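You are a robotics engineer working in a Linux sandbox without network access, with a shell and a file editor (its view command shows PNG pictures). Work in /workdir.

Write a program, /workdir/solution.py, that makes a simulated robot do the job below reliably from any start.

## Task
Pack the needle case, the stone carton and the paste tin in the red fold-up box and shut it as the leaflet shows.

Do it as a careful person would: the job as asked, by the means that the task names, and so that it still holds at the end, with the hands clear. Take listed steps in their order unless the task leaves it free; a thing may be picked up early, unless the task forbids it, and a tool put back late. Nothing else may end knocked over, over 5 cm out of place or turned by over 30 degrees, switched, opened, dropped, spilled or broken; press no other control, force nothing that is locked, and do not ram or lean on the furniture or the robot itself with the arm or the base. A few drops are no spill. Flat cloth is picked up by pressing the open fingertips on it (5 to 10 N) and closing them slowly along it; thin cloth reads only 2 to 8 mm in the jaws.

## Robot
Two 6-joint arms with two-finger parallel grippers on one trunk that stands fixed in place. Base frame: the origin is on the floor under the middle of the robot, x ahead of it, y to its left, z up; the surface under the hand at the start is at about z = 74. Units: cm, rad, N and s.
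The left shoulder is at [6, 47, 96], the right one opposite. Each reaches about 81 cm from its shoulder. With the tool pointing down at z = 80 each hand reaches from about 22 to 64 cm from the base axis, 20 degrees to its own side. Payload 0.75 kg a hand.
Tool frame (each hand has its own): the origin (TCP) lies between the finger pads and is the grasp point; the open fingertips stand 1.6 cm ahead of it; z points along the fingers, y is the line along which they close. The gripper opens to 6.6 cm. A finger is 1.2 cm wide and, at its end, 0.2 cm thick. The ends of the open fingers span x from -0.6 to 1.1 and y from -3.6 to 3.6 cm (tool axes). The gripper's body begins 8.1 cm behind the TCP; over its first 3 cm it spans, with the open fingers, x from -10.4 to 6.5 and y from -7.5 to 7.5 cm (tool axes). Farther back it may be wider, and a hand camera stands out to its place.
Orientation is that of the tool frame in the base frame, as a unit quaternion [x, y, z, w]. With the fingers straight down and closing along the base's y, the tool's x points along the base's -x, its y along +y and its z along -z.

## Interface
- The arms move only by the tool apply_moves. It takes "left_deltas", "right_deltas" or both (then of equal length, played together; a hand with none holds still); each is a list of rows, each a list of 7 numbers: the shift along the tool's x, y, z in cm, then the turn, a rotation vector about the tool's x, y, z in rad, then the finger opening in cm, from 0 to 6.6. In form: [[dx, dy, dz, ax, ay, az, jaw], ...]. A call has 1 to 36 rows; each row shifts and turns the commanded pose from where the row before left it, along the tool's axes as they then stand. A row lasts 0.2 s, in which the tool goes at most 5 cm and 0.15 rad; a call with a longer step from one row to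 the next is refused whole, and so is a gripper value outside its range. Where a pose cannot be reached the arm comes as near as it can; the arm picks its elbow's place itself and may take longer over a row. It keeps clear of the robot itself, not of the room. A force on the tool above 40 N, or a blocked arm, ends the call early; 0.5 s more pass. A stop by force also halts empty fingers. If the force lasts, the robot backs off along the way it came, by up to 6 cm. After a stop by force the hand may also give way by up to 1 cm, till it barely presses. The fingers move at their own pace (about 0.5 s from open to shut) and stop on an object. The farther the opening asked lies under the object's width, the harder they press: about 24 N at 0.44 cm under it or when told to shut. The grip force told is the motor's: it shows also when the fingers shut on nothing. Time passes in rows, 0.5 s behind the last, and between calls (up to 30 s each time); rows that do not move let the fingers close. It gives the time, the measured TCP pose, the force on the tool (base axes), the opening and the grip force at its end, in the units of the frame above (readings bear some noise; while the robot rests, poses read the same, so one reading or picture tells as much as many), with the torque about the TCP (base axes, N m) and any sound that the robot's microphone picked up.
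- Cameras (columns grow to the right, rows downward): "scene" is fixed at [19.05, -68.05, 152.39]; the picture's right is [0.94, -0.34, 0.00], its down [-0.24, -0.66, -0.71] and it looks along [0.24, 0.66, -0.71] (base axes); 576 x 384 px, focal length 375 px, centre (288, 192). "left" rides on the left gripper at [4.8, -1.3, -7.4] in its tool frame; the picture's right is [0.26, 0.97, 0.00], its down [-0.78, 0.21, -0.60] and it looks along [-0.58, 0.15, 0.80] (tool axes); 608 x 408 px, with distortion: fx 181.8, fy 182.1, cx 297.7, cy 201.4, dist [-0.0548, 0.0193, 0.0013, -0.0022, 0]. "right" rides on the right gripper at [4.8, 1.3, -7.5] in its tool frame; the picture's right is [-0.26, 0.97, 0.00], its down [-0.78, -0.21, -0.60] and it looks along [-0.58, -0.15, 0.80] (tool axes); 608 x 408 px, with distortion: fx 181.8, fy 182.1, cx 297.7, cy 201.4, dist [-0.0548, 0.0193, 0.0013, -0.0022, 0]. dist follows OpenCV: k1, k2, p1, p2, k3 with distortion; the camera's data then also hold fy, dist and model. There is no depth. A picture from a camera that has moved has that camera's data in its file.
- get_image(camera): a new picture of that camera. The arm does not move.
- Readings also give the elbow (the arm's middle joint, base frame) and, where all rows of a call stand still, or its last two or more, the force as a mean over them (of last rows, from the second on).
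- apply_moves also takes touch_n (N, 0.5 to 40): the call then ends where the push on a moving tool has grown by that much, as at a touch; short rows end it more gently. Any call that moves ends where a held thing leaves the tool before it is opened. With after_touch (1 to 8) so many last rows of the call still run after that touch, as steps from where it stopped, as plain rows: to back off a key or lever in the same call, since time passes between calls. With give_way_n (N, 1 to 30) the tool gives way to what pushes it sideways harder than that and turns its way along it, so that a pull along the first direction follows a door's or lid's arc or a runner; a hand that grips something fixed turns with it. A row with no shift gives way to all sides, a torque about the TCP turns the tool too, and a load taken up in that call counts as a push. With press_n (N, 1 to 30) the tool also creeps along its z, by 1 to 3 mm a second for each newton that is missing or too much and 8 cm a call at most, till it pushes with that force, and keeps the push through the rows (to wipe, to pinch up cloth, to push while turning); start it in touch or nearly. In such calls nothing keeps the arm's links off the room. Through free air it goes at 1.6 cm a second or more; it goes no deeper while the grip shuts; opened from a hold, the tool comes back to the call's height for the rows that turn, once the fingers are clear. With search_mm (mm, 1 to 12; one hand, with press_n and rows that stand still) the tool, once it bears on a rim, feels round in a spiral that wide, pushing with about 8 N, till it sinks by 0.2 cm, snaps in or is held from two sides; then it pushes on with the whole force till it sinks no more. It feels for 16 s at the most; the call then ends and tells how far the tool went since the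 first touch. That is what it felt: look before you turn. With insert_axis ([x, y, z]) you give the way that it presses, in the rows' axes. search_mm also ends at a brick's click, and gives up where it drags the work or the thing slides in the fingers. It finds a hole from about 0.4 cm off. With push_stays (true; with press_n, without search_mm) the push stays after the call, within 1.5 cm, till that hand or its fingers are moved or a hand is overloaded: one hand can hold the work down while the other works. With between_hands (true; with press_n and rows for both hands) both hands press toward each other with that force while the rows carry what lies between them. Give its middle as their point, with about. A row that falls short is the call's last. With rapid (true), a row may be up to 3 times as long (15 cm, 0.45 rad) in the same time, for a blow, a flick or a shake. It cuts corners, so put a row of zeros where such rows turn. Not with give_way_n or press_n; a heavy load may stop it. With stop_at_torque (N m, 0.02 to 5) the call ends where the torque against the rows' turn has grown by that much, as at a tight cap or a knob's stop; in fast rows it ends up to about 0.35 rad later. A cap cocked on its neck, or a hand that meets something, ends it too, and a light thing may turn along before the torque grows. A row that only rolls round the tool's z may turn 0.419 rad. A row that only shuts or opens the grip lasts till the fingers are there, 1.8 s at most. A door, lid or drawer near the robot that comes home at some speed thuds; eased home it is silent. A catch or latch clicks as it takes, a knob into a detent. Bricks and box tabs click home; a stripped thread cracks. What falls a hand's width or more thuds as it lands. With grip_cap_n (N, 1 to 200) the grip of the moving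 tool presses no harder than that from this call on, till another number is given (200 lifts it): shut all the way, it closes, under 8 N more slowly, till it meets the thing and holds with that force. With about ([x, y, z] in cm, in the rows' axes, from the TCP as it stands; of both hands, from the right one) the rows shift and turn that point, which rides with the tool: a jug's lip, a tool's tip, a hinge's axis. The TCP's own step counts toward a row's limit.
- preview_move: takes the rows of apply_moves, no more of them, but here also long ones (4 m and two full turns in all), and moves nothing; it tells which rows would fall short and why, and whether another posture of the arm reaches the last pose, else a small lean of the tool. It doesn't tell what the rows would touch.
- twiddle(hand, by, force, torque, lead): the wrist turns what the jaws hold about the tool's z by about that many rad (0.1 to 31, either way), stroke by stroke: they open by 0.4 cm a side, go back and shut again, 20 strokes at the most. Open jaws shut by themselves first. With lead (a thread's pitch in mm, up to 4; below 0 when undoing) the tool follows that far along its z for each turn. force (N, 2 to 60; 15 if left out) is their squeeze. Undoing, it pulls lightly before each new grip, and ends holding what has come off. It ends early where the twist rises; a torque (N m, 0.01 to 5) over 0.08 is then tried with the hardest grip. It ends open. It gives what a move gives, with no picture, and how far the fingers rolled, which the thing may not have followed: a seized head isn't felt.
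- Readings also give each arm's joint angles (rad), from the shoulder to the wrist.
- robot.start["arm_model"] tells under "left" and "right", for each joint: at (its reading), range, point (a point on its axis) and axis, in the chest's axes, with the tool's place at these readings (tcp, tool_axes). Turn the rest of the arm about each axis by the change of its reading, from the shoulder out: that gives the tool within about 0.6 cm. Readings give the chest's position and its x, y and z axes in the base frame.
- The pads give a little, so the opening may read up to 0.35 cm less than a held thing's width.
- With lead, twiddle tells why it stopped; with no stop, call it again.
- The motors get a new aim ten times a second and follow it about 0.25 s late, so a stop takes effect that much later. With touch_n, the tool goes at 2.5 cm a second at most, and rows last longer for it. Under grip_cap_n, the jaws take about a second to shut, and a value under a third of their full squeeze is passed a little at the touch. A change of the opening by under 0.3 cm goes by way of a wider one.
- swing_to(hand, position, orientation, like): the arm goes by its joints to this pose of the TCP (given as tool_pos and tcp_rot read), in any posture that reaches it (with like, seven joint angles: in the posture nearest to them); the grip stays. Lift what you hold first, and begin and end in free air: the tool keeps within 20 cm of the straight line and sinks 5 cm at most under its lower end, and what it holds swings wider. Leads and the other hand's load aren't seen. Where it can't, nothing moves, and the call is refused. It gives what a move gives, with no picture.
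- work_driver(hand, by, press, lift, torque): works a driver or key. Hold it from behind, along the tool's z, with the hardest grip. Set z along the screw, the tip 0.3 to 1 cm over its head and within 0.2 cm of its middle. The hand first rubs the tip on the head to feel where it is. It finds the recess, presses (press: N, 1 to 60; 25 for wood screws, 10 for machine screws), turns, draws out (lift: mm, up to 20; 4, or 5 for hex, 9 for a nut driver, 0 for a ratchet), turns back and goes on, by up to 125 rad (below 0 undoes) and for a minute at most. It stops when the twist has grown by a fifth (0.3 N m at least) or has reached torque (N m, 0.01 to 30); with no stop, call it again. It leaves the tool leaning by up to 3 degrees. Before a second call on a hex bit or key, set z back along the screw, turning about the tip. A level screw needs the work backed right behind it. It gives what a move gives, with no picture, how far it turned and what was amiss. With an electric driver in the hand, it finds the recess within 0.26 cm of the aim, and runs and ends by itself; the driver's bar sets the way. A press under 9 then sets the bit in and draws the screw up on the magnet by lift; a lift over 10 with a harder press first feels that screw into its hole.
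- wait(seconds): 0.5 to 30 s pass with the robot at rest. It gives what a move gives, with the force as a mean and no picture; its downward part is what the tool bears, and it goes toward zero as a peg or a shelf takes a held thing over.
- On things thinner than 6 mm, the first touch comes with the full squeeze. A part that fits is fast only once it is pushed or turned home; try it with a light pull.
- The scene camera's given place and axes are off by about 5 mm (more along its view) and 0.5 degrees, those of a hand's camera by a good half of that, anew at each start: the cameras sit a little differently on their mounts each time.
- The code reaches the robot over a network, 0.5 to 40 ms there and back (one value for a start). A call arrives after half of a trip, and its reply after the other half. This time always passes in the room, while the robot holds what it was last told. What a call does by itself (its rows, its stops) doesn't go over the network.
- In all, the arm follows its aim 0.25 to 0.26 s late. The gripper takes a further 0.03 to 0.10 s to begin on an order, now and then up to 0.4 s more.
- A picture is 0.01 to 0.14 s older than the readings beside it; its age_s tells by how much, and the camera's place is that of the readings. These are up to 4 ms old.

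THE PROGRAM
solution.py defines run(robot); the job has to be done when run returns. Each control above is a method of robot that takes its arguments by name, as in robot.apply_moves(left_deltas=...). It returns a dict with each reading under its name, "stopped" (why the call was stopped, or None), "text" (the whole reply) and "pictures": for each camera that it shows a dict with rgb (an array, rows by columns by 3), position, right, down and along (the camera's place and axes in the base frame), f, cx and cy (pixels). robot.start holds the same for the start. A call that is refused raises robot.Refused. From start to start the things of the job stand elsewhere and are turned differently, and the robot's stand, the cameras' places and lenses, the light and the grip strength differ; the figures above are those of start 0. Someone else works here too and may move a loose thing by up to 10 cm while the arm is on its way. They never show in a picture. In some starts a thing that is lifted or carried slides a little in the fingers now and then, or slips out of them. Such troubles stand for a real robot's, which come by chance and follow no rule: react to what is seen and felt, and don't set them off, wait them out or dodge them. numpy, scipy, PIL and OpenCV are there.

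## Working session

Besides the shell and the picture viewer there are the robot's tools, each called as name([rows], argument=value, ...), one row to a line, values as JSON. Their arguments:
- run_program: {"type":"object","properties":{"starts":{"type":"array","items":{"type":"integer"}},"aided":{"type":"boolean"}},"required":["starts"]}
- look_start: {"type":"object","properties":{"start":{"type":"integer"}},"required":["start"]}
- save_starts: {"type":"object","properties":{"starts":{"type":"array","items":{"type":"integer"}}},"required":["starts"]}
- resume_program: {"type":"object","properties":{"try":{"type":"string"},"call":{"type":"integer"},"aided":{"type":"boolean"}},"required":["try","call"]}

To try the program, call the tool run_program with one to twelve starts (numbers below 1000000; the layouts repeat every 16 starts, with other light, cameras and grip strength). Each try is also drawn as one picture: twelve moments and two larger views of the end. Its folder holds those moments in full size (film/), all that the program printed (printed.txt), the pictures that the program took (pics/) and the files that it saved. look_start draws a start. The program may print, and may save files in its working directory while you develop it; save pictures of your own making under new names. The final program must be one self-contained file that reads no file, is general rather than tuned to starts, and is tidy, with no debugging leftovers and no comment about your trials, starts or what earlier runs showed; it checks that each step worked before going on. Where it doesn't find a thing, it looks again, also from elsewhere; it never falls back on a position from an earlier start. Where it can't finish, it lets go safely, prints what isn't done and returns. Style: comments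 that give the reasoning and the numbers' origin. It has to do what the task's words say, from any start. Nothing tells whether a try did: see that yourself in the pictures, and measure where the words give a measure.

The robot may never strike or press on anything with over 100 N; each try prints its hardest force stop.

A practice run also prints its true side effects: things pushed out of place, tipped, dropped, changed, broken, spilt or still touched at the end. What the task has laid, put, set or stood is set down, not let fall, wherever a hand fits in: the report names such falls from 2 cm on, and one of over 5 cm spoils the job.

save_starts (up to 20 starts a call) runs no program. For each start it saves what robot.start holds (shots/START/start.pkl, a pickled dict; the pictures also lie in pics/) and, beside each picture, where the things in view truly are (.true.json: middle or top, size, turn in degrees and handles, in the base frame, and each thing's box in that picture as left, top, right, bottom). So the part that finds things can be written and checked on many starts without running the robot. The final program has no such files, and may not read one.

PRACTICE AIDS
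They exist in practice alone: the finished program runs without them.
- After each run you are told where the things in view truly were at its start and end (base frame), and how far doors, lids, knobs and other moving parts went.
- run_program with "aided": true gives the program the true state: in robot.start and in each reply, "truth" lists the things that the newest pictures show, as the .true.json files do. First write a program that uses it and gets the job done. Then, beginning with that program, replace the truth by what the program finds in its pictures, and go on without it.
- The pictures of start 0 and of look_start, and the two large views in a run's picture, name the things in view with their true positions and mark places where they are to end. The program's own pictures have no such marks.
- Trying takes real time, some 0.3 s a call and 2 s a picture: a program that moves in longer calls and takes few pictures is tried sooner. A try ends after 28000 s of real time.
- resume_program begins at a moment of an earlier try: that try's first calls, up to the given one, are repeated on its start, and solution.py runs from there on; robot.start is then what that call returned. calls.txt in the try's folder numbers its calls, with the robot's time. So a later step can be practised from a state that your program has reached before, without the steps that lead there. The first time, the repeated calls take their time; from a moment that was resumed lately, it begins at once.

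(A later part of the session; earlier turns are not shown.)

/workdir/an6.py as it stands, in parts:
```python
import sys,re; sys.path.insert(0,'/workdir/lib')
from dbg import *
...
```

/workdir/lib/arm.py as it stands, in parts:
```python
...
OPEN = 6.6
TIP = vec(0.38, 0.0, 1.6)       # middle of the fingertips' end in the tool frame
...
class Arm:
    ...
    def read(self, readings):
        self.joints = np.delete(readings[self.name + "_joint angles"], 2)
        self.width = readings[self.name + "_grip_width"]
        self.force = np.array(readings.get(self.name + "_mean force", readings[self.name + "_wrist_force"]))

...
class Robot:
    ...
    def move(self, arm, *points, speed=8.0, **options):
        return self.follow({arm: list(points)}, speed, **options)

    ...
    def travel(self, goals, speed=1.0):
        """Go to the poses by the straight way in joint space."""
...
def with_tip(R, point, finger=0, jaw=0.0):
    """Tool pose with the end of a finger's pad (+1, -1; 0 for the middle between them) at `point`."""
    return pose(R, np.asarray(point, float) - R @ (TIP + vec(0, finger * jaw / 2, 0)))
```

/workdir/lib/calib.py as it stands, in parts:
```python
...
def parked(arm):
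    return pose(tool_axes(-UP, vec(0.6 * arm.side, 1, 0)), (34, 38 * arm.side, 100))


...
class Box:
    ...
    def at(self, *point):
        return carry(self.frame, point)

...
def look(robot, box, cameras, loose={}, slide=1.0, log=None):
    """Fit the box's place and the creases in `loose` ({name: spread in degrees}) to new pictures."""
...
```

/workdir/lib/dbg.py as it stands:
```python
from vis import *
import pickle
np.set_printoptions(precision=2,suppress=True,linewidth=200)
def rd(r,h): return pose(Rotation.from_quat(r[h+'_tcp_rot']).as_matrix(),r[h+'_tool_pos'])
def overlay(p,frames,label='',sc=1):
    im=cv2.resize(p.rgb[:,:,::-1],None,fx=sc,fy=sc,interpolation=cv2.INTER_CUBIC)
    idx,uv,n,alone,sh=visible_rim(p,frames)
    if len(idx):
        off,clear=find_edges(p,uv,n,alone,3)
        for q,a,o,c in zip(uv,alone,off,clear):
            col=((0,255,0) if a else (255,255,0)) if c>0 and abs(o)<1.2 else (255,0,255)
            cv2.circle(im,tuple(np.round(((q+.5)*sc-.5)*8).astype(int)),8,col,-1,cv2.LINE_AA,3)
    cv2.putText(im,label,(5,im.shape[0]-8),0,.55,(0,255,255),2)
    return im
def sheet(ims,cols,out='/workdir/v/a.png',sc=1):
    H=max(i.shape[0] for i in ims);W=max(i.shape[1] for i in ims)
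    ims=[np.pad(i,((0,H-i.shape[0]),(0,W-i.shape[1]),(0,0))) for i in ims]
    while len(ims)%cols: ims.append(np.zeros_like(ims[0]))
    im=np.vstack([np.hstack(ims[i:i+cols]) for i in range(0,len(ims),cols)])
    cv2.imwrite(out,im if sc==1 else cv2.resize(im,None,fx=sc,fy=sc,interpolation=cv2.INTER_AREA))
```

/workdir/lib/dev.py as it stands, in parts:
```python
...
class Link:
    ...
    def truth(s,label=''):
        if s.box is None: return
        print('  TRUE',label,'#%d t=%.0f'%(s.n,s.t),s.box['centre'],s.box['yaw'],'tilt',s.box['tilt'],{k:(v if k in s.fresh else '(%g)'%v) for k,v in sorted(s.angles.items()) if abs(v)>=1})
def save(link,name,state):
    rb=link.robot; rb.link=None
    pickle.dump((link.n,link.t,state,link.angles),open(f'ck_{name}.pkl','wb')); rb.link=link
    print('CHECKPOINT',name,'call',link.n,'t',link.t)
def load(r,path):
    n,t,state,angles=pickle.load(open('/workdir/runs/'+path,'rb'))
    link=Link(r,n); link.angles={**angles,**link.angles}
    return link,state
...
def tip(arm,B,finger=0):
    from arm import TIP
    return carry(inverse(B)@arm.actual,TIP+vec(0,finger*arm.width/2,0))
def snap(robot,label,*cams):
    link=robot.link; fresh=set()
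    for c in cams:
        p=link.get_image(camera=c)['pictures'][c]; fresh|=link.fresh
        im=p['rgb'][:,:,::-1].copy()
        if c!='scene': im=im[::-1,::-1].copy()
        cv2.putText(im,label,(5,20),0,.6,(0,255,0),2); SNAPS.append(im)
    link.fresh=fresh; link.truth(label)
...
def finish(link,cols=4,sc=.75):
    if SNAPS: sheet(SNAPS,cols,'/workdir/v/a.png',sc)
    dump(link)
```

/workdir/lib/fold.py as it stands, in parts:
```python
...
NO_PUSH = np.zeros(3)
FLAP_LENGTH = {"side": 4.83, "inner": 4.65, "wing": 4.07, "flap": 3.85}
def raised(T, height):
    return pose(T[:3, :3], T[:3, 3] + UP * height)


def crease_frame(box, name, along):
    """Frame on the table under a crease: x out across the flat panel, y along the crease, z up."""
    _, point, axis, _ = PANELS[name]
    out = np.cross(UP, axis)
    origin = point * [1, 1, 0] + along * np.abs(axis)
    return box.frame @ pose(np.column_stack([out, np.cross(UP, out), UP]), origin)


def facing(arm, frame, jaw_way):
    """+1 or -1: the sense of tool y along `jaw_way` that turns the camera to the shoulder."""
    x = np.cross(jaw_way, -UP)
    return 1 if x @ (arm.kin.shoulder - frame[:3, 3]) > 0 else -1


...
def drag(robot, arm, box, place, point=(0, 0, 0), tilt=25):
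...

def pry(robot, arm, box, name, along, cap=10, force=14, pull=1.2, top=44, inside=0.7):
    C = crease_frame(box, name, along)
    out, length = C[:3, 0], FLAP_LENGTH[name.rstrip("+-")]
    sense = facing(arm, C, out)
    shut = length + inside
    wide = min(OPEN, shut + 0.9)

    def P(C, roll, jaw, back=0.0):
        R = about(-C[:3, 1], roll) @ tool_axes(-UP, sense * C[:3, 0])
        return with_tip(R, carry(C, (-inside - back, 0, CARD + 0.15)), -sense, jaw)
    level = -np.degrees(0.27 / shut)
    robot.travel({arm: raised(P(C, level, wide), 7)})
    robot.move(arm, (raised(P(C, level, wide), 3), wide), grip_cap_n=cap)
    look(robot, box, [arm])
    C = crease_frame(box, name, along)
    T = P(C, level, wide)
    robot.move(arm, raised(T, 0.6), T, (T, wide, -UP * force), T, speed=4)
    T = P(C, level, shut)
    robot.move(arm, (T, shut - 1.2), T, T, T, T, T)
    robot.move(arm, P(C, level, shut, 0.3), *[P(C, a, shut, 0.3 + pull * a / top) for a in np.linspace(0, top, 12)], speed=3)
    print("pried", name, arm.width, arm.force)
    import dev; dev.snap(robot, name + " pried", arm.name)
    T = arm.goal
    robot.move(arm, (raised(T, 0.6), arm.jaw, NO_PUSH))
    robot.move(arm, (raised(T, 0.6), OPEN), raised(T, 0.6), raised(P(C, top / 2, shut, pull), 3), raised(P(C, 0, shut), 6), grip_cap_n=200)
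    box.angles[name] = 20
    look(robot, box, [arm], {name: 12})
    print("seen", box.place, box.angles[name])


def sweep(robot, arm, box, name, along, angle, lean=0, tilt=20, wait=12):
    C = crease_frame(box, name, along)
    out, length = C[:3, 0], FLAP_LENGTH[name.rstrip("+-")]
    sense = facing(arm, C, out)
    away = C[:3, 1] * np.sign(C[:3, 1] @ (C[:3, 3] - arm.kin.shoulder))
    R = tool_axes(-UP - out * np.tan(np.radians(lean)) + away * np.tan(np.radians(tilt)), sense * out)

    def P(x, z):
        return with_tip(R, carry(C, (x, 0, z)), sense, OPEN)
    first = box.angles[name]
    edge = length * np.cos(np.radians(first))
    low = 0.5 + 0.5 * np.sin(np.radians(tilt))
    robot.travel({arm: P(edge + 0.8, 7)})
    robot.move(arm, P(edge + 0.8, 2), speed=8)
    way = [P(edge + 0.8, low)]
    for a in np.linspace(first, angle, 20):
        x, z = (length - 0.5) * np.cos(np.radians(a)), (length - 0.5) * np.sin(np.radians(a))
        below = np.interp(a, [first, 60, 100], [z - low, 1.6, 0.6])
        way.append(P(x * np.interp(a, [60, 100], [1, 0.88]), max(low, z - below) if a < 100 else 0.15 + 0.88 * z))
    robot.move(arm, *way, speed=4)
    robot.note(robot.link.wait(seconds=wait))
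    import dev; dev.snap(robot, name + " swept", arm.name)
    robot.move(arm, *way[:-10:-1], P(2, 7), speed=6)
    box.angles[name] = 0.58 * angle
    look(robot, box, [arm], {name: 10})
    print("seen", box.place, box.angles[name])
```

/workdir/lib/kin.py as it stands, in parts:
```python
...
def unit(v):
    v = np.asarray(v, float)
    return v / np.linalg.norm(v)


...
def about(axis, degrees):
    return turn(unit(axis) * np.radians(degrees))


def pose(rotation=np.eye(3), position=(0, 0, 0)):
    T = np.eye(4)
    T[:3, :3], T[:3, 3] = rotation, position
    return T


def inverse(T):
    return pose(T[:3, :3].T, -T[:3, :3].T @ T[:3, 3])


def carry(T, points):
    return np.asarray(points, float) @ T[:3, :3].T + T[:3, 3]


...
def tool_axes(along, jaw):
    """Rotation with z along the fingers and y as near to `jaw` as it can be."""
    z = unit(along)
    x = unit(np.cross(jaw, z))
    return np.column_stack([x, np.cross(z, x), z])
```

```bash
cd /workdir; cat > solution.py <<'EOF'
import sys; sys.path.insert(0,'/workdir/lib')
from calib import *
import dev, arm as A
def run(r):
    link,(robot,box)=dev.load(r,'011_start9/ck_a.pkl'); robot.link=link; link.robot=robot
    L,R=robot.arms; B=box.frame; X,Y=B[:3,0],B[:3,1]; at=box.at
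    def rep(s): print(s,'out',dev.tip(L,B,-1),'goal',carry(inverse(B)@L.goal,TIP-vec(0,3.3,0)),'F',L.force,link.last['left_moment'])
    out=unit((at(0,8,0)-R.kin.shoulder)*[1,1,0])
    H=tool_axes(-UP+out*.55,np.cross(UP,out))
    Q=tool_axes(-UP-X*.45,-X)
    def P(a,rad=4.83,below=1.0):
        p=at(9.14+rad*np.cos(np.radians(a)),-5,.15+rad*np.sin(np.radians(a)))+Q[:,2]*below
        return with_tip(Q,p,-1,OPEN)
    def PP(a): return P(a) if a<=65 else P(a,3.9,0)
    robot.move(L,pose(L.goal[:3,:3],L.goal[:3,3]+UP*4))
    robot.travel({R:with_tip(H,at(-4,6,5)),L:with_tip(Q,at(15,-5,4),-1,OPEN)})
    T=with_tip(H,at(-4,6,.5));robot.move(R,T,(T,OPEN,-UP*15),T,T,speed=4)
    home=with_tip(Q,at(14.5,-5,.7),-1,OPEN)
    for k in (0,1):
        robot.move(L,with_tip(Q,at(15,-5,1),-1,OPEN),home,speed=4)
        for a in (20,25,30,35,40,50,60,70,80):
            T=PP(a);robot.move(L,T,T,T,T,T,speed=3);rep(a)
            if k==0 and a in (30,40,60,80): dev.snap(robot,str(a),'left')
        if k==0:
            way=[PP(b) for b in range(20,135,5)]
            robot.move(L,*way[13:],speed=6);link.wait(seconds=6);robot.move(L,*way[::-1],speed=8)
            dev.snap(robot,'back','left')
    dev.finish(link,5,.6)
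EOF
```

```text
(no output)
```

resume_program(try="011_start9", call=39, aided=true)

```text
start 9: the program ran to its end; ended at 143 s after 31 calls; force stops 0; side effects: sampler is still touched; sampler right side is still touched; picture: runs/017_start9/film.png
truly, at the start (base frame, cm): needle case middle [55.4, 38.8, 74.9], turned 116.0 degrees; red fold-up box inside top [44.0, 9.5, 74.3], turned -180.0 degrees; stone carton middle [51.8, -41.3, 75.0], turned 166.0 degrees; paste tin middle [37.2, 41.7, 75.0], turned -68.0 degrees; red fold-up box middle [44.0, 9.6, 74.1], turned -180.0 degrees; red fold-up box inner wall middle [44.0, 26.1, 74.1], turned to 0.0 degrees (shut 90.0, open 0.0); red fold-up box wall top middle [44.0, 23.5, 74.1], turned to -0.0 degrees (shut 90.0, open 0.0); red fold-up box right back ear middle [32.5, -1.4, 74.1], turned to 0.0 degrees (shut 90.0, open 0.0); red fold-up box right lid wing middle [33.5, -12.3, 74.1], turned to 0.0 degrees (shut 90.0, open 0.0); red fold-up box front wall middle [44.0, 20.7, 74.1], turned to -0.0 degrees (shut 90.0, open 0.0); red fold-up box right front ear middle [32.4, 20.9, 74.1], turned to -0.0 degrees (shut 90.0, open 0.0); red fold-up box left front ear middle [55.5, 20.9, 74.1], turned to -0.0 degrees (shut 90.0, open 0.0); red fold-up box right side middle [32.4, 9.6, 74.1], turned to 0.0 degrees (shut 90.0, open 0.0); red fold-up box lid middle [44.0, -12.0, 74.1], turned to 0.0 degrees (shut 90.0, open 0.0); red fold-up box back wall middle [44.0, -1.4, 74.1], turned to -0.0 degrees (shut 90.0, open 0.0); red fold-up box lid flap middle [44.1, -22.1, 74.1], turned to 0.0 degrees (shut 90.0, open 0.0)
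truly, at the end (base frame, cm): needle case middle [55.4, 38.8, 74.9], turned 116.0 degrees; stone carton middle [51.8, -41.3, 75.0], turned 166.0 degrees; paste tin middle [37.2, 41.7, 75.0], turned -68.0 degrees; red fold-up box middle [44.3, 9.6, 74.1], turned -180.0 degrees; red fold-up box back wall middle [44.3, -1.5, 74.1], turned to 0.1 degrees (shut 90.0, open 0.0); red fold-up box right side middle [34.7, 9.6, 76.5], turned to 80.2 degrees (shut 90.0, open 0.0); red fold-up box right front ear middle [34.7, 20.8, 76.5], turned to 0.0 degrees (shut 90.0, open 0.0); red fold-up box left back ear middle [55.9, -1.3, 74.2], turned to 0.1 degrees (shut 90.0, open 0.0); red fold-up box left side middle [55.9, 9.7, 74.2], turned to 0.1 degrees (shut 90.0, open 0.0); red fold-up box front wall middle [44.2, 20.7, 74.2], turned to 0.0 degrees (shut 90.0, open 0.0); red fold-up box wall top middle [44.2, 23.4, 74.2], turned to -0.0 degrees (shut 90.0, open 0.0); red fold-up box right back ear middle [34.8, -1.4, 76.5], turned to 0.0 degrees (shut 90.0, open 0.0); red fold-up box inner wall middle [44.2, 26.1, 74.2], turned to -0.0 degrees (shut 90.0, open 0.0); red fold-up box lid middle [44.4, -12.0, 74.2], turned to -0.1 degrees (shut 90.0, open 0.0); red fold-up box left lid wing middle [54.9, -12.3, 74.2], turned to 0.0 degrees (shut 90.0, open 0.0); red fold-up box left front ear middle [55.8, 20.9, 74.2], turned to -0.0 degrees (shut 90.0, open 0.0)
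truly, parts that move: red fold-up box inner wall turns from 90 (shut) to 0 (open) degrees: 0 at the start, 0 to 0 on the way, -0 at the end; red fold-up box wall top turns from 90 (shut) to 0 (open) degrees: -0 at the start, -0 to -0 on the way, -0 at the end; red fold-up box right back ear turns from 90 (shut) to 0 (open) degrees: 0 at the start, 0 to 0.1 on the way, 0 at the end; red fold-up box right lid wing turns from 90 (shut) to 0 (open) degrees: 0 at the start, 0 to 0 on the way, 0 at the end; red fold-up box front wall turns from 90 (shut) to 0 (open) degrees: -0 at the start, -0 to -0 on the way, 0 at the end; red fold-up box right front ear turns from 90 (shut) to 0 (open) degrees: -0 at the start, -0 to -0 on the way, 0 at the end; red fold-up box left front ear turns from 90 (shut) to 0 (open) degrees: -0 at the start, -0 to -0 on the way, -0 at the end; red fold-up box right side turns from 90 (shut) to 0 (open) degrees: 0 at the start, 0 to 130.6 on the way, 80.2 at the end
20 out [13.26 -5.08  0.69] goal [13.27 -5.    0.89] F [-4.54  5.52  2.31] [-0.14, 0.04, -0.06]
25 out [13.13 -5.04  1.16] goal [13.11 -5.    1.28] F [-0.05 -0.99 -6.09] [-0.15, -0.01, -0.13]
30 out [13.07 -5.12  1.47] goal [12.91 -5.    1.65] F [-1.56 -0.81 -6.5 ] [-0.17, 0.0, -0.1]
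  TRUE 30 #47 t=102 [44.3, 9.7, 74.1] -180.0 tilt 0 {'side+': 24.2}
35 out [12.94 -5.13  1.71] goal [12.69 -5.    2.01] F [-3.07 -0.49 -6.21] [-0.16, 0.04, -0.1]
40 out [12.79 -5.13  2.05] goal [12.43 -5.    2.34] F [-3.87  0.04 -6.31] [-0.16, 0.04, -0.1]
  TRUE 40 #50 t=105 [44.3, 9.7, 74.1] -180.0 tilt 0 {'side+': 32.1}
50 out [12.41 -5.14  2.57] goal [11.83 -5.    2.94] F [-7.17  0.95 -4.89] [-0.12, 0.12, -0.13]
60 out [11.72 -5.01  3.18] goal [11.14 -5.    3.42] F [-6.94  0.9  -4.42] [-0.09, 0.11, -0.1]
  TRUE 60 #53 t=108 [44.3, 9.7, 74.1] -180.0 tilt 0 {'side+': 50.9}
70 out [11.12 -5.08  3.58] goal [10.47 -5.    3.81] F [-5.3   1.32 -5.09] [-0.09, 0.05, -0.1]
80 out [10.43 -5.02  3.7 ] goal [ 9.82 -5.    3.99] F [-9.05  5.77  2.26] [-0.18, 0.17, -0.01]
  TRUE 80 #56 t=112 [44.3, 9.7, 74.1] -180.0 tilt 0 {'side+': 68.8}
  TRUE back #60 t=126 [44.3, 9.6, 74.1] -180.0 tilt 0 {'side+': 75.9}
20 out [13.27 -4.86  0.8 ] goal [13.27 -5.    0.89] F [-3.27  5.    2.38] [-0.13, 0.01, -0.09]
25 out [12.96 -5.07  1.38] goal [13.11 -5.    1.28] F [ 0.09  0.1  -4.58] [-0.12, 0.04, -0.04]
30 out [12.84 -5.07  1.62] goal [12.91 -5.    1.65] F [-0.11  0.22 -5.03] [-0.13, -0.01, -0.1]
35 out [12.59 -5.05  1.91] goal [12.69 -5.    2.01] F [-0.29  0.11 -4.85] [-0.13, -0.03, -0.06]
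40 out [12.27 -5.15  2.21] goal [12.43 -5.    2.34] F [-0.38  0.06 -4.8 ] [-0.17, -0.04, -0.09]
50 out [11.75 -5.03  2.88] goal [11.83 -5.    2.94] F [-0.09  0.25 -4.92] [-0.14, -0.04, -0.11]
60 out [11.05 -5.02  3.43] goal [11.14 -5.    3.42] F [-0.19 -0.05 -4.55] [0.01, -0.06, -0.01]
70 out [10.27 -4.97  3.88] goal [10.47 -5.    3.81] F [-0.38 -0.15 -5.07] [-0.15, -0.01, -0.06]
80 out [ 9.69 -5.04  4.01] goal [ 9.82 -5.    3.99] F [-4.58  4.64  1.75] [-0.15, 0.0, -0.09]
```

```bash
cd /workdir; python - <<'EOF'
s=open('lib/fold.py').read()
i=s.index("def pry(");j=s.index("def sweep(")
s=s[:i]+'''def pry(robot, arm, box, name, along, cap=18, force=20, more=6, pull=0.6, top=28, inside=0.8, speed=2):
    import dev
    C = crease_frame(box, name, along)
    out, length = C[:3, 0], FLAP_LENGTH[name.rstrip("+-")]
    sense = facing(arm, C, out)
    shut = length + inside
    wide = min(OPEN, shut + 0.9)

    def P(C, roll, jaw, back=0.0):
        R = about(-C[:3, 1], roll) @ tool_axes(-UP, sense * C[:3, 0])
        return with_tip(R, carry(C, (-inside - back, 0, CARD + 0.15)), -sense, jaw)
    def rep(s): print("  ", s, "in", dev.tip(arm, C, -sense), "out", dev.tip(arm, C, sense), arm.width, arm.force, robot.link.last[arm.name + "_finger_force"])
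    level = -np.degrees(0.25 / shut)
    robot.travel({arm: raised(P(C, level, wide), 7)})
    robot.move(arm, (raised(P(C, level, wide), 3), wide), grip_cap_n=cap)
    look(robot, box, [arm])
    C = crease_frame(box, name, along)
    T = P(C, level, wide)
    robot.move(arm, raised(T, 0.6), T, (T, wide, -UP * force), T, speed=4); rep("down")
    T = P(C, level, shut)
    robot.move(arm, (T, shut - 1.8), T, T, T, T, T); rep("shut")
    for part in np.split(np.linspace(0.1, 1, 9), 3):
        robot.move(arm, *[(P(C, level + s * (top - level), shut, pull * s), arm.jaw, -UP * (force + more * s)) for s in part], speed=speed); rep(part[-1])
        dev.snap(robot, name + " pried", arm.name)
    T = arm.goal
    robot.move(arm, (raised(T, 0.3), arm.jaw, NO_PUSH))
    robot.move(arm, (raised(T, 0.6), OPEN), raised(T, 0.6), raised(P(C, top / 2, shut, pull), 3), raised(P(C, 0, shut), 6), grip_cap_n=200)
    box.angles[name] = 12
    look(robot, box, [arm], {name: 8})
    print("seen", box.place, box.angles[name])


'''+s[j:]
open('lib/fold.py','w').write(s)
EOF
cat > solution.py <<'EOF'
import sys; sys.path.insert(0,'/workdir/lib')
from fold import *
import dev
def run(r):
    link,(robot,box)=dev.load(r,'006_start9/ck_cal.pkl'); robot.link=link; link.robot=robot
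    L,R=robot.arms
    drag(robot,L,box,vec(38,8,180),(0,-3,0))
    look(robot,box,[L]);print(box.place);link.truth('dragged')
    dev.save(link,'drag',(robot,box))
    pry(robot,L,box,'side+',-5);link.truth()
    pry(robot,L,box,'side-',-5);link.truth()
    pry(robot,L,box,'inner',0,inside=1.1);link.truth()
    robot.travel({L:parked(L)})
    pry(robot,R,box,'wing+',23,cap=14,force=20,more=6);link.truth()
    pry(robot,R,box,'wing-',23,cap=22,force=20,more=6);link.truth()
    pry(robot,R,box,'flap',0,cap=18,force=20,more=6,pull=0);link.truth()
    dev.save(link,'pried',(robot,box))
    dev.finish(link,6,.5)
EOF
```

```text
(no output)
```

resume_program(try="006_start9", call=30, aided=true)

```text
start 9: the program ran to its end; ended at 196 s after 91 calls; force stops 0; side effects: none; picture: runs/018_start9/film.png
truly, at the start (base frame, cm): needle case middle [55.4, 38.8, 74.9], turned 116.0 degrees; red fold-up box inside top [44.0, 9.5, 74.3], turned -180.0 degrees; stone carton middle [51.8, -41.3, 75.0], turned 166.0 degrees; paste tin middle [37.2, 41.7, 75.0], turned -68.0 degrees; red fold-up box middle [44.0, 9.6, 74.1], turned -180.0 degrees; red fold-up box inner wall middle [44.0, 26.1, 74.1], turned to 0.0 degrees (shut 90.0, open 0.0); red fold-up box wall top middle [44.0, 23.5, 74.1], turned to -0.0 degrees (shut 90.0, open 0.0); red fold-up box right back ear middle [32.5, -1.4, 74.1], turned to 0.0 degrees (shut 90.0, open 0.0); red fold-up box right lid wing middle [33.5, -12.3, 74.1], turned to 0.0 degrees (shut 90.0, open 0.0); red fold-up box front wall middle [44.0, 20.7, 74.1], turned to -0.0 degrees (shut 90.0, open 0.0); red fold-up box right front ear middle [32.4, 20.9, 74.1], turned to -0.0 degrees (shut 90.0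, open 0.0); red fold-up box left front ear middle [55.5, 20.9, 74.1], turned to -0.0 degrees (shut 90.0, open 0.0); red fold-up box right side middle [32.4, 9.6, 74.1], turned to 0.0 degrees (shut 90.0, open 0.0); red fold-up box lid middle [44.0, -12.0, 74.1], turned to 0.0 degrees (shut 90.0, open 0.0); red fold-up box back wall middle [44.0, -1.4, 74.1], turned to -0.0 degrees (shut 90.0, open 0.0); red fold-up box lid flap middle [44.1, -22.1, 74.1], turned to 0.0 degrees (shut 90.0, open 0.0)
truly, at the end (base frame, cm): needle case middle [55.4, 38.8, 74.9], turned 116.0 degrees; red fold-up box inside top [37.4, 6.2, 74.3], turned -178.0 degrees; stone carton middle [51.8, -41.3, 75.0], turned 166.0 degrees; paste tin middle [37.2, 41.7, 75.0], turned -68.0 degrees; red fold-up box middle [37.4, 6.4, 74.2], turned -178.0 degrees; red fold-up box lid flap middle [38.4, -25.3, 74.4], turned to 7.1 degrees (shut 90.0, open 0.0); red fold-up box lid middle [38.1, -15.2, 74.1], turned to 0.0 degrees (shut 90.0, open 0.0); red fold-up box left lid wing middle [48.6, -15.2, 74.2], turned to 0.2 degrees (shut 90.0, open 0.0); red fold-up box back wall middle [37.7, -4.7, 74.1], turned to 0.0 degrees (shut 90.0, open 0.0); red fold-up box left back ear middle [49.2, -4.3, 74.5], turned to 0.0 degrees (shut 90.0, open 0.0); red fold-up box right back ear middle [26.2, -5.0, 74.3], turned to 0.2 degrees (shut 90.0, open 0.0); red fold-up box inner wall middle [36.9, 22.9, 74.3], turned to 4.7 degrees (shut 90.0, open 0.0); red fold-up box wall top middle [37.0, 20.2, 74.2], turned to -0.6 degrees (shut 90.0, open 0.0); red fold-up box front wall middle [37.1, 17.5, 74.2], turned to -0.1 degrees (shut 90.0, open 0.0); red fold-up box left side middle [48.9, 6.7, 74.6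], turned to 9.5 degrees (shut 90.0, open 0.0); red fold-up box right front ear middle [25.5, 17.3, 74.3], turned to 0.1 degrees (shut 90.0, open 0.0)
truly, parts that move: red fold-up box inner wall turns from 90 (shut) to 0 (open) degrees: 0 at the start, 0 to 21.7 on the way, 4.7 at the end; red fold-up box wall top turns from 90 (shut) to 0 (open) degrees: -0 at the start, -0.6 to 13.5 on the way, -0.6 at the end; red fold-up box right back ear turns from 90 (shut) to 0 (open) degrees: 0 at the start, 0 to 0.2 on the way, 0.2 at the end; red fold-up box right lid wing turns from 90 (shut) to 0 (open) degrees: 0 at the start, 0 to 12.8 on the way, 0.3 at the end; red fold-up box front wall turns from 90 (shut) to 0 (open) degrees: -0 at the start, -0.3 to 0.3 on the way, -0.1 at the end; red fold-up box right front ear turns from 90 (shut) to 0 (open) degrees: -0 at the start, -0 to 0.1 on the way, 0.1 at the end; red fold-up box left front ear turns from 90 (shut) to 0 (open) degrees: -0 at the start, -0 to -0 on the way, 0 at the end; red fold-up box right side turns from 90 (shut) to 0 (open) degrees: 0 at the start, 0 to 12.4 on the way, 3.5 at the end
 0.98] 4.75 [-11.3  -6.4  26. ] 11.8
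  TRUE wing+ pried #86 t=150 [38.2, 6.7, 74.2] -177.0 tilt 0 {'inner': 4.7, 'side+': 3.5, 'side-': 9.5, 'wing+': 12.8}
   0.6625 in [-0.45  0.05  0.37] out [2.35 0.06 1.25] 2.94 [-4.6 -3.6 22.5] 0.1
  TRUE wing+ pried #88 t=152 [38.1, 6.7, 74.2] -177.0 tilt 0 {'inner': 4.7, 'side+': 3.5, 'side-': 9.5}
   1.0 in [-0.45  0.07  0.39] out [2.06 0.07 1.71] 2.84 [-6.8 -4.8 22.5] 0.1
  TRUE wing+ pried #90 t=154 [38.1, 6.7, 74.2] -177.0 tilt 0 {'inner': 4.7, 'side+': 3.5, 'side-': 9.5}
seen [ 38.41   6.9  183.73] 14.30077262052228
  TRUE  #93 t=158 [38.2, 6.7, 74.2] -177.0 tilt 0 {'inner': 4.7, 'side+': 3.5, 'side-': 9.5}
   down in [-0.93 -0.32  0.43] out [ 4.67 -0.33  0.08] 5.61 [-13.   -9.7  31.7] 0.1
   shut in [ 0.08 -0.35  0.34] out [ 3.34 -0.38  0.17] 3.27 [10.8   4.54  9.39] 8.0
   0.325 in [ 0.05 -0.41  0.4 ] out [ 2.93 -0.42  0.75] 2.9 [11.6  7.  12.2] 0.0
  TRUE wing- pried #100 t=169 [37.9, 6.9, 74.2] -178.0 tilt 0 {'inner': 4.7, 'side+': 3.5, 'side-': 9.5}
   0.6625 in [-0.34 -0.45  0.44] out [ 2.4  -0.47  1.28] 2.87 [10.1  5.7 14.1] 0.1
  TRUE wing- pried #102 t=170 [37.7, 6.8, 74.2] -178.0 tilt 0 {'inner': 4.7, 'side+': 3.5, 'side-': 9.5}
   1.0 in [-0.67 -0.49  0.46] out [ 1.86 -0.52  1.76] 2.84 [10.3  6.2 13.7] 0.1
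  TRUE wing- pried #104 t=172 [37.4, 6.7, 74.2] -178.0 tilt 0 {'inner': 4.7, 'side+': 3.5, 'side-': 9.5}
seen [ 37.52   7.11 182.17] 13.897039056735832
  TRUE  #107 t=176 [37.3, 6.8, 74.2] -178.0 tilt 0 {'inner': 4.7, 'side+': '(3.5)', 'side-': 9.5}
   down in [-0.58 -0.11  0.41] out [ 4.99 -0.11  0.11] 5.58 [-0.9  0.3 26.5] 0.1
   shut in [-0.18 -0.08  0.36] out [ 4.08 -0.1   0.17] 4.26 [-4.78 -9.21 24.37] 15.7
   0.325 in [-0.19 -0.07  0.41] out [ 4.   -0.09  0.95] 4.22 [-6.4 -9.1 24.2] 15.7
  TRUE flap pried #114 t=188 [37.4, 6.6, 74.2] -178.0 tilt 0 {'flap': 11.3, 'inner': 4.7, 'side+': '(3.5)', 'side-': 9.5}
   0.6625 in [-0.2  -0.05  0.4 ] out [ 3.76 -0.07  1.68] 4.16 [ -8.5 -10.8  29. ] 16.0
  TRUE flap pried #116 t=190 [37.4, 6.6, 74.2] -178.0 tilt 0 {'flap': 22.8, 'inner': 4.7, 'side+': '(3.5)', 'side-': 9.5}
   1.0 in [-0.01 -0.02  0.39] out [ 2.33 -0.03  1.62] 2.64 [-5.  -5.  24.6] 0.0
  TRUE flap pried #118 t=192 [37.4, 6.4, 74.2] -178.0 tilt 0 {'flap': 7.1, 'inner': 4.7, 'side+': 3.5, 'side-': 9.5}
seen [ 37.68   6.53 182.08] 8.735051210202583
  TRUE  #121 t=196 [37.4, 6.4, 74.2] -178.0 tilt 0 {'flap': 7.1, 'inner': 4.7, 'side+': '(3.5)', 'side-': 9.5}
CHECKPOINT pried call 121 t 196.1
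```

```bash
cd /workdir; ls; ls runs; wc -l lib/*.py; cat lib/kin.py
```

```text
an1.py
an2.py
an3.py
an4.py
an5.py
an6.py
cal15.pkl
lib
mont.py
pics
rect.py
runs
shots
slack.py
solution.py
start0
v
002_start0
003_start15
004_start15
005_start15
006_start9
007_start9
008_start9
009_start9
010_start9
011_start9
012_start15
013_start9
014_start9
015_start9
016_start9
017_start9
018_start9
  158 lib/arm.py
  207 lib/calib.py
   20 lib/dbg.py
   55 lib/dev.py
  108 lib/fold.py
  120 lib/kin.py
  239 lib/vis.py
  907 total
import numpy as np
import cv2
from scipy.spatial.transform import Rotation

TABLE_Z = 74.0
UP = np.array([0.0, 0.0, 1.0])


def vec(*numbers):
    return np.array(numbers, float)


def unit(v):
    v = np.asarray(v, float)
    return v / np.linalg.norm(v)


def turn(rotation_vector):
    return cv2.Rodrigues(np.asarray(rotation_vector, float))[0]


def turn_vector(matrix):
    return Rotation.from_matrix(matrix).as_rotvec()


def about(axis, degrees):
    return turn(unit(axis) * np.radians(degrees))


def pose(rotation=np.eye(3), position=(0, 0, 0)):
    T = np.eye(4)
    T[:3, :3], T[:3, 3] = rotation, position
    return T


def inverse(T):
    return pose(T[:3, :3].T, -T[:3, :3].T @ T[:3, 3])


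def carry(T, points):
    return np.asarray(points, float) @ T[:3, :3].T + T[:3, 3]


def hinged(point, axis, degrees):
    R = about(axis, degrees)
    return pose(R, point - R @ point)


def blend(A, B, share):
    R = A[:3, :3] @ turn(share * turn_vector(A[:3, :3].T @ B[:3, :3]))
    return pose(R, A[:3, 3] + share * (B[:3, 3] - A[:3, 3]))


def gap(A, B):
    """Distance (cm) and angle (rad) between two poses."""
    cosine = (np.trace(A[:3, :3].T @ B[:3, :3]) - 1) / 2
    return np.linalg.norm(A[:3, 3] - B[:3, 3]), np.arccos(np.clip(cosine, -1, 1))


def _rz(a):
    c, s = np.cos(a), np.sin(a)
    return np.array([[c, -s, 0], [s, c, 0], [0, 0, 1.0]])


def _ry(a):
    c, s = np.cos(a), np.sin(a)
    return np.array([[c, 0, s], [0, 1.0, 0], [-s, 0, c]])


class Kinematics:
    UPPER, CRANK, FORE, HAND = 30.59, 0.1959, 30.0, 19.98
    LOW = vec(-3.054, -1.815, 0.035, -3.054, -1.832, -3.054)
    HIGH = vec(3.054, 1.2217, 3.106, 3.054, 2.199, 3.054)

    def __init__(self, side):
        self.side = side            # +1 left, -1 right
        self.shoulder = vec(6.0, 47.0 * side, 96.0)

    def links(self, q):
        s = -self.side
        R1 = _rz(s * q[0])
        elbow = self.shoulder + self.UPPER * (R1 @ _ry(q[1] + self.CRANK))[:, 2]
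        R3 = R1 @ _ry(q[1] + q[2])
        wrist = elbow + self.FORE * R3[:, 2]
        R4 = R3 @ _rz(s * q[3])
        R6 = R4 @ _ry(q[4]) @ _rz(s * q[5])
        axes = np.array([s * UP, R1[:, 1], R1[:, 1], s * R3[:, 2], R4[:, 1], s * R6[:, 2]])
        points = np.array([self.shoulder, self.shoulder, elbow, wrist, wrist, wrist])
        return pose(R6, wrist + self.HAND * R6[:, 2]), axes, points

    def forward(self, q):
        return self.links(q)[0]

    def jacobian(self, q):
        T, axes, points = self.links(q)
        return np.vstack([np.cross(axes, T[:3, 3] - points).T, axes.T])

    def solve(self, T):
        s = -self.side
        w = T[:3, 3] - self.HAND * T[:3, 2] - self.shoulder
        r, d = np.hypot(w[0], w[1]), np.linalg.norm(w)
        if d >= self.UPPER + self.FORE:
            return None
        bend = np.arccos((d * d - self.UPPER ** 2 - self.FORE ** 2) / (2 * self.UPPER * self.FORE))
        lean = np.arctan2(r, w[2]) - np.arctan2(self.FORE * np.sin(bend), self.UPPER + self.FORE * np.cos(bend))
        heading = np.arctan2(w[1], w[0])
        M = (_rz(heading) @ _ry(lean + bend)).T @ T[:3, :3]
        return vec(s * heading, lean - self.CRANK, bend + self.CRANK, s * np.arctan2(M[1, 2], M[0, 2]),
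                   np.arccos(np.clip(M[2, 2], -1, 1)), s * np.arctan2(M[2, 1], -M[2, 0]))

    def margin(self, T):
        q = self.solve(T)
        return -1.0 if q is None else float(min((q - self.LOW).min(), (self.HIGH - q).min()))


def tool_axes(along, jaw):
    """Rotation with z along the fingers and y as near to `jaw` as it can be."""
    z = unit(along)
    x = unit(np.cross(jaw, z))
    return np.column_stack([x, np.cross(z, x), z])
```

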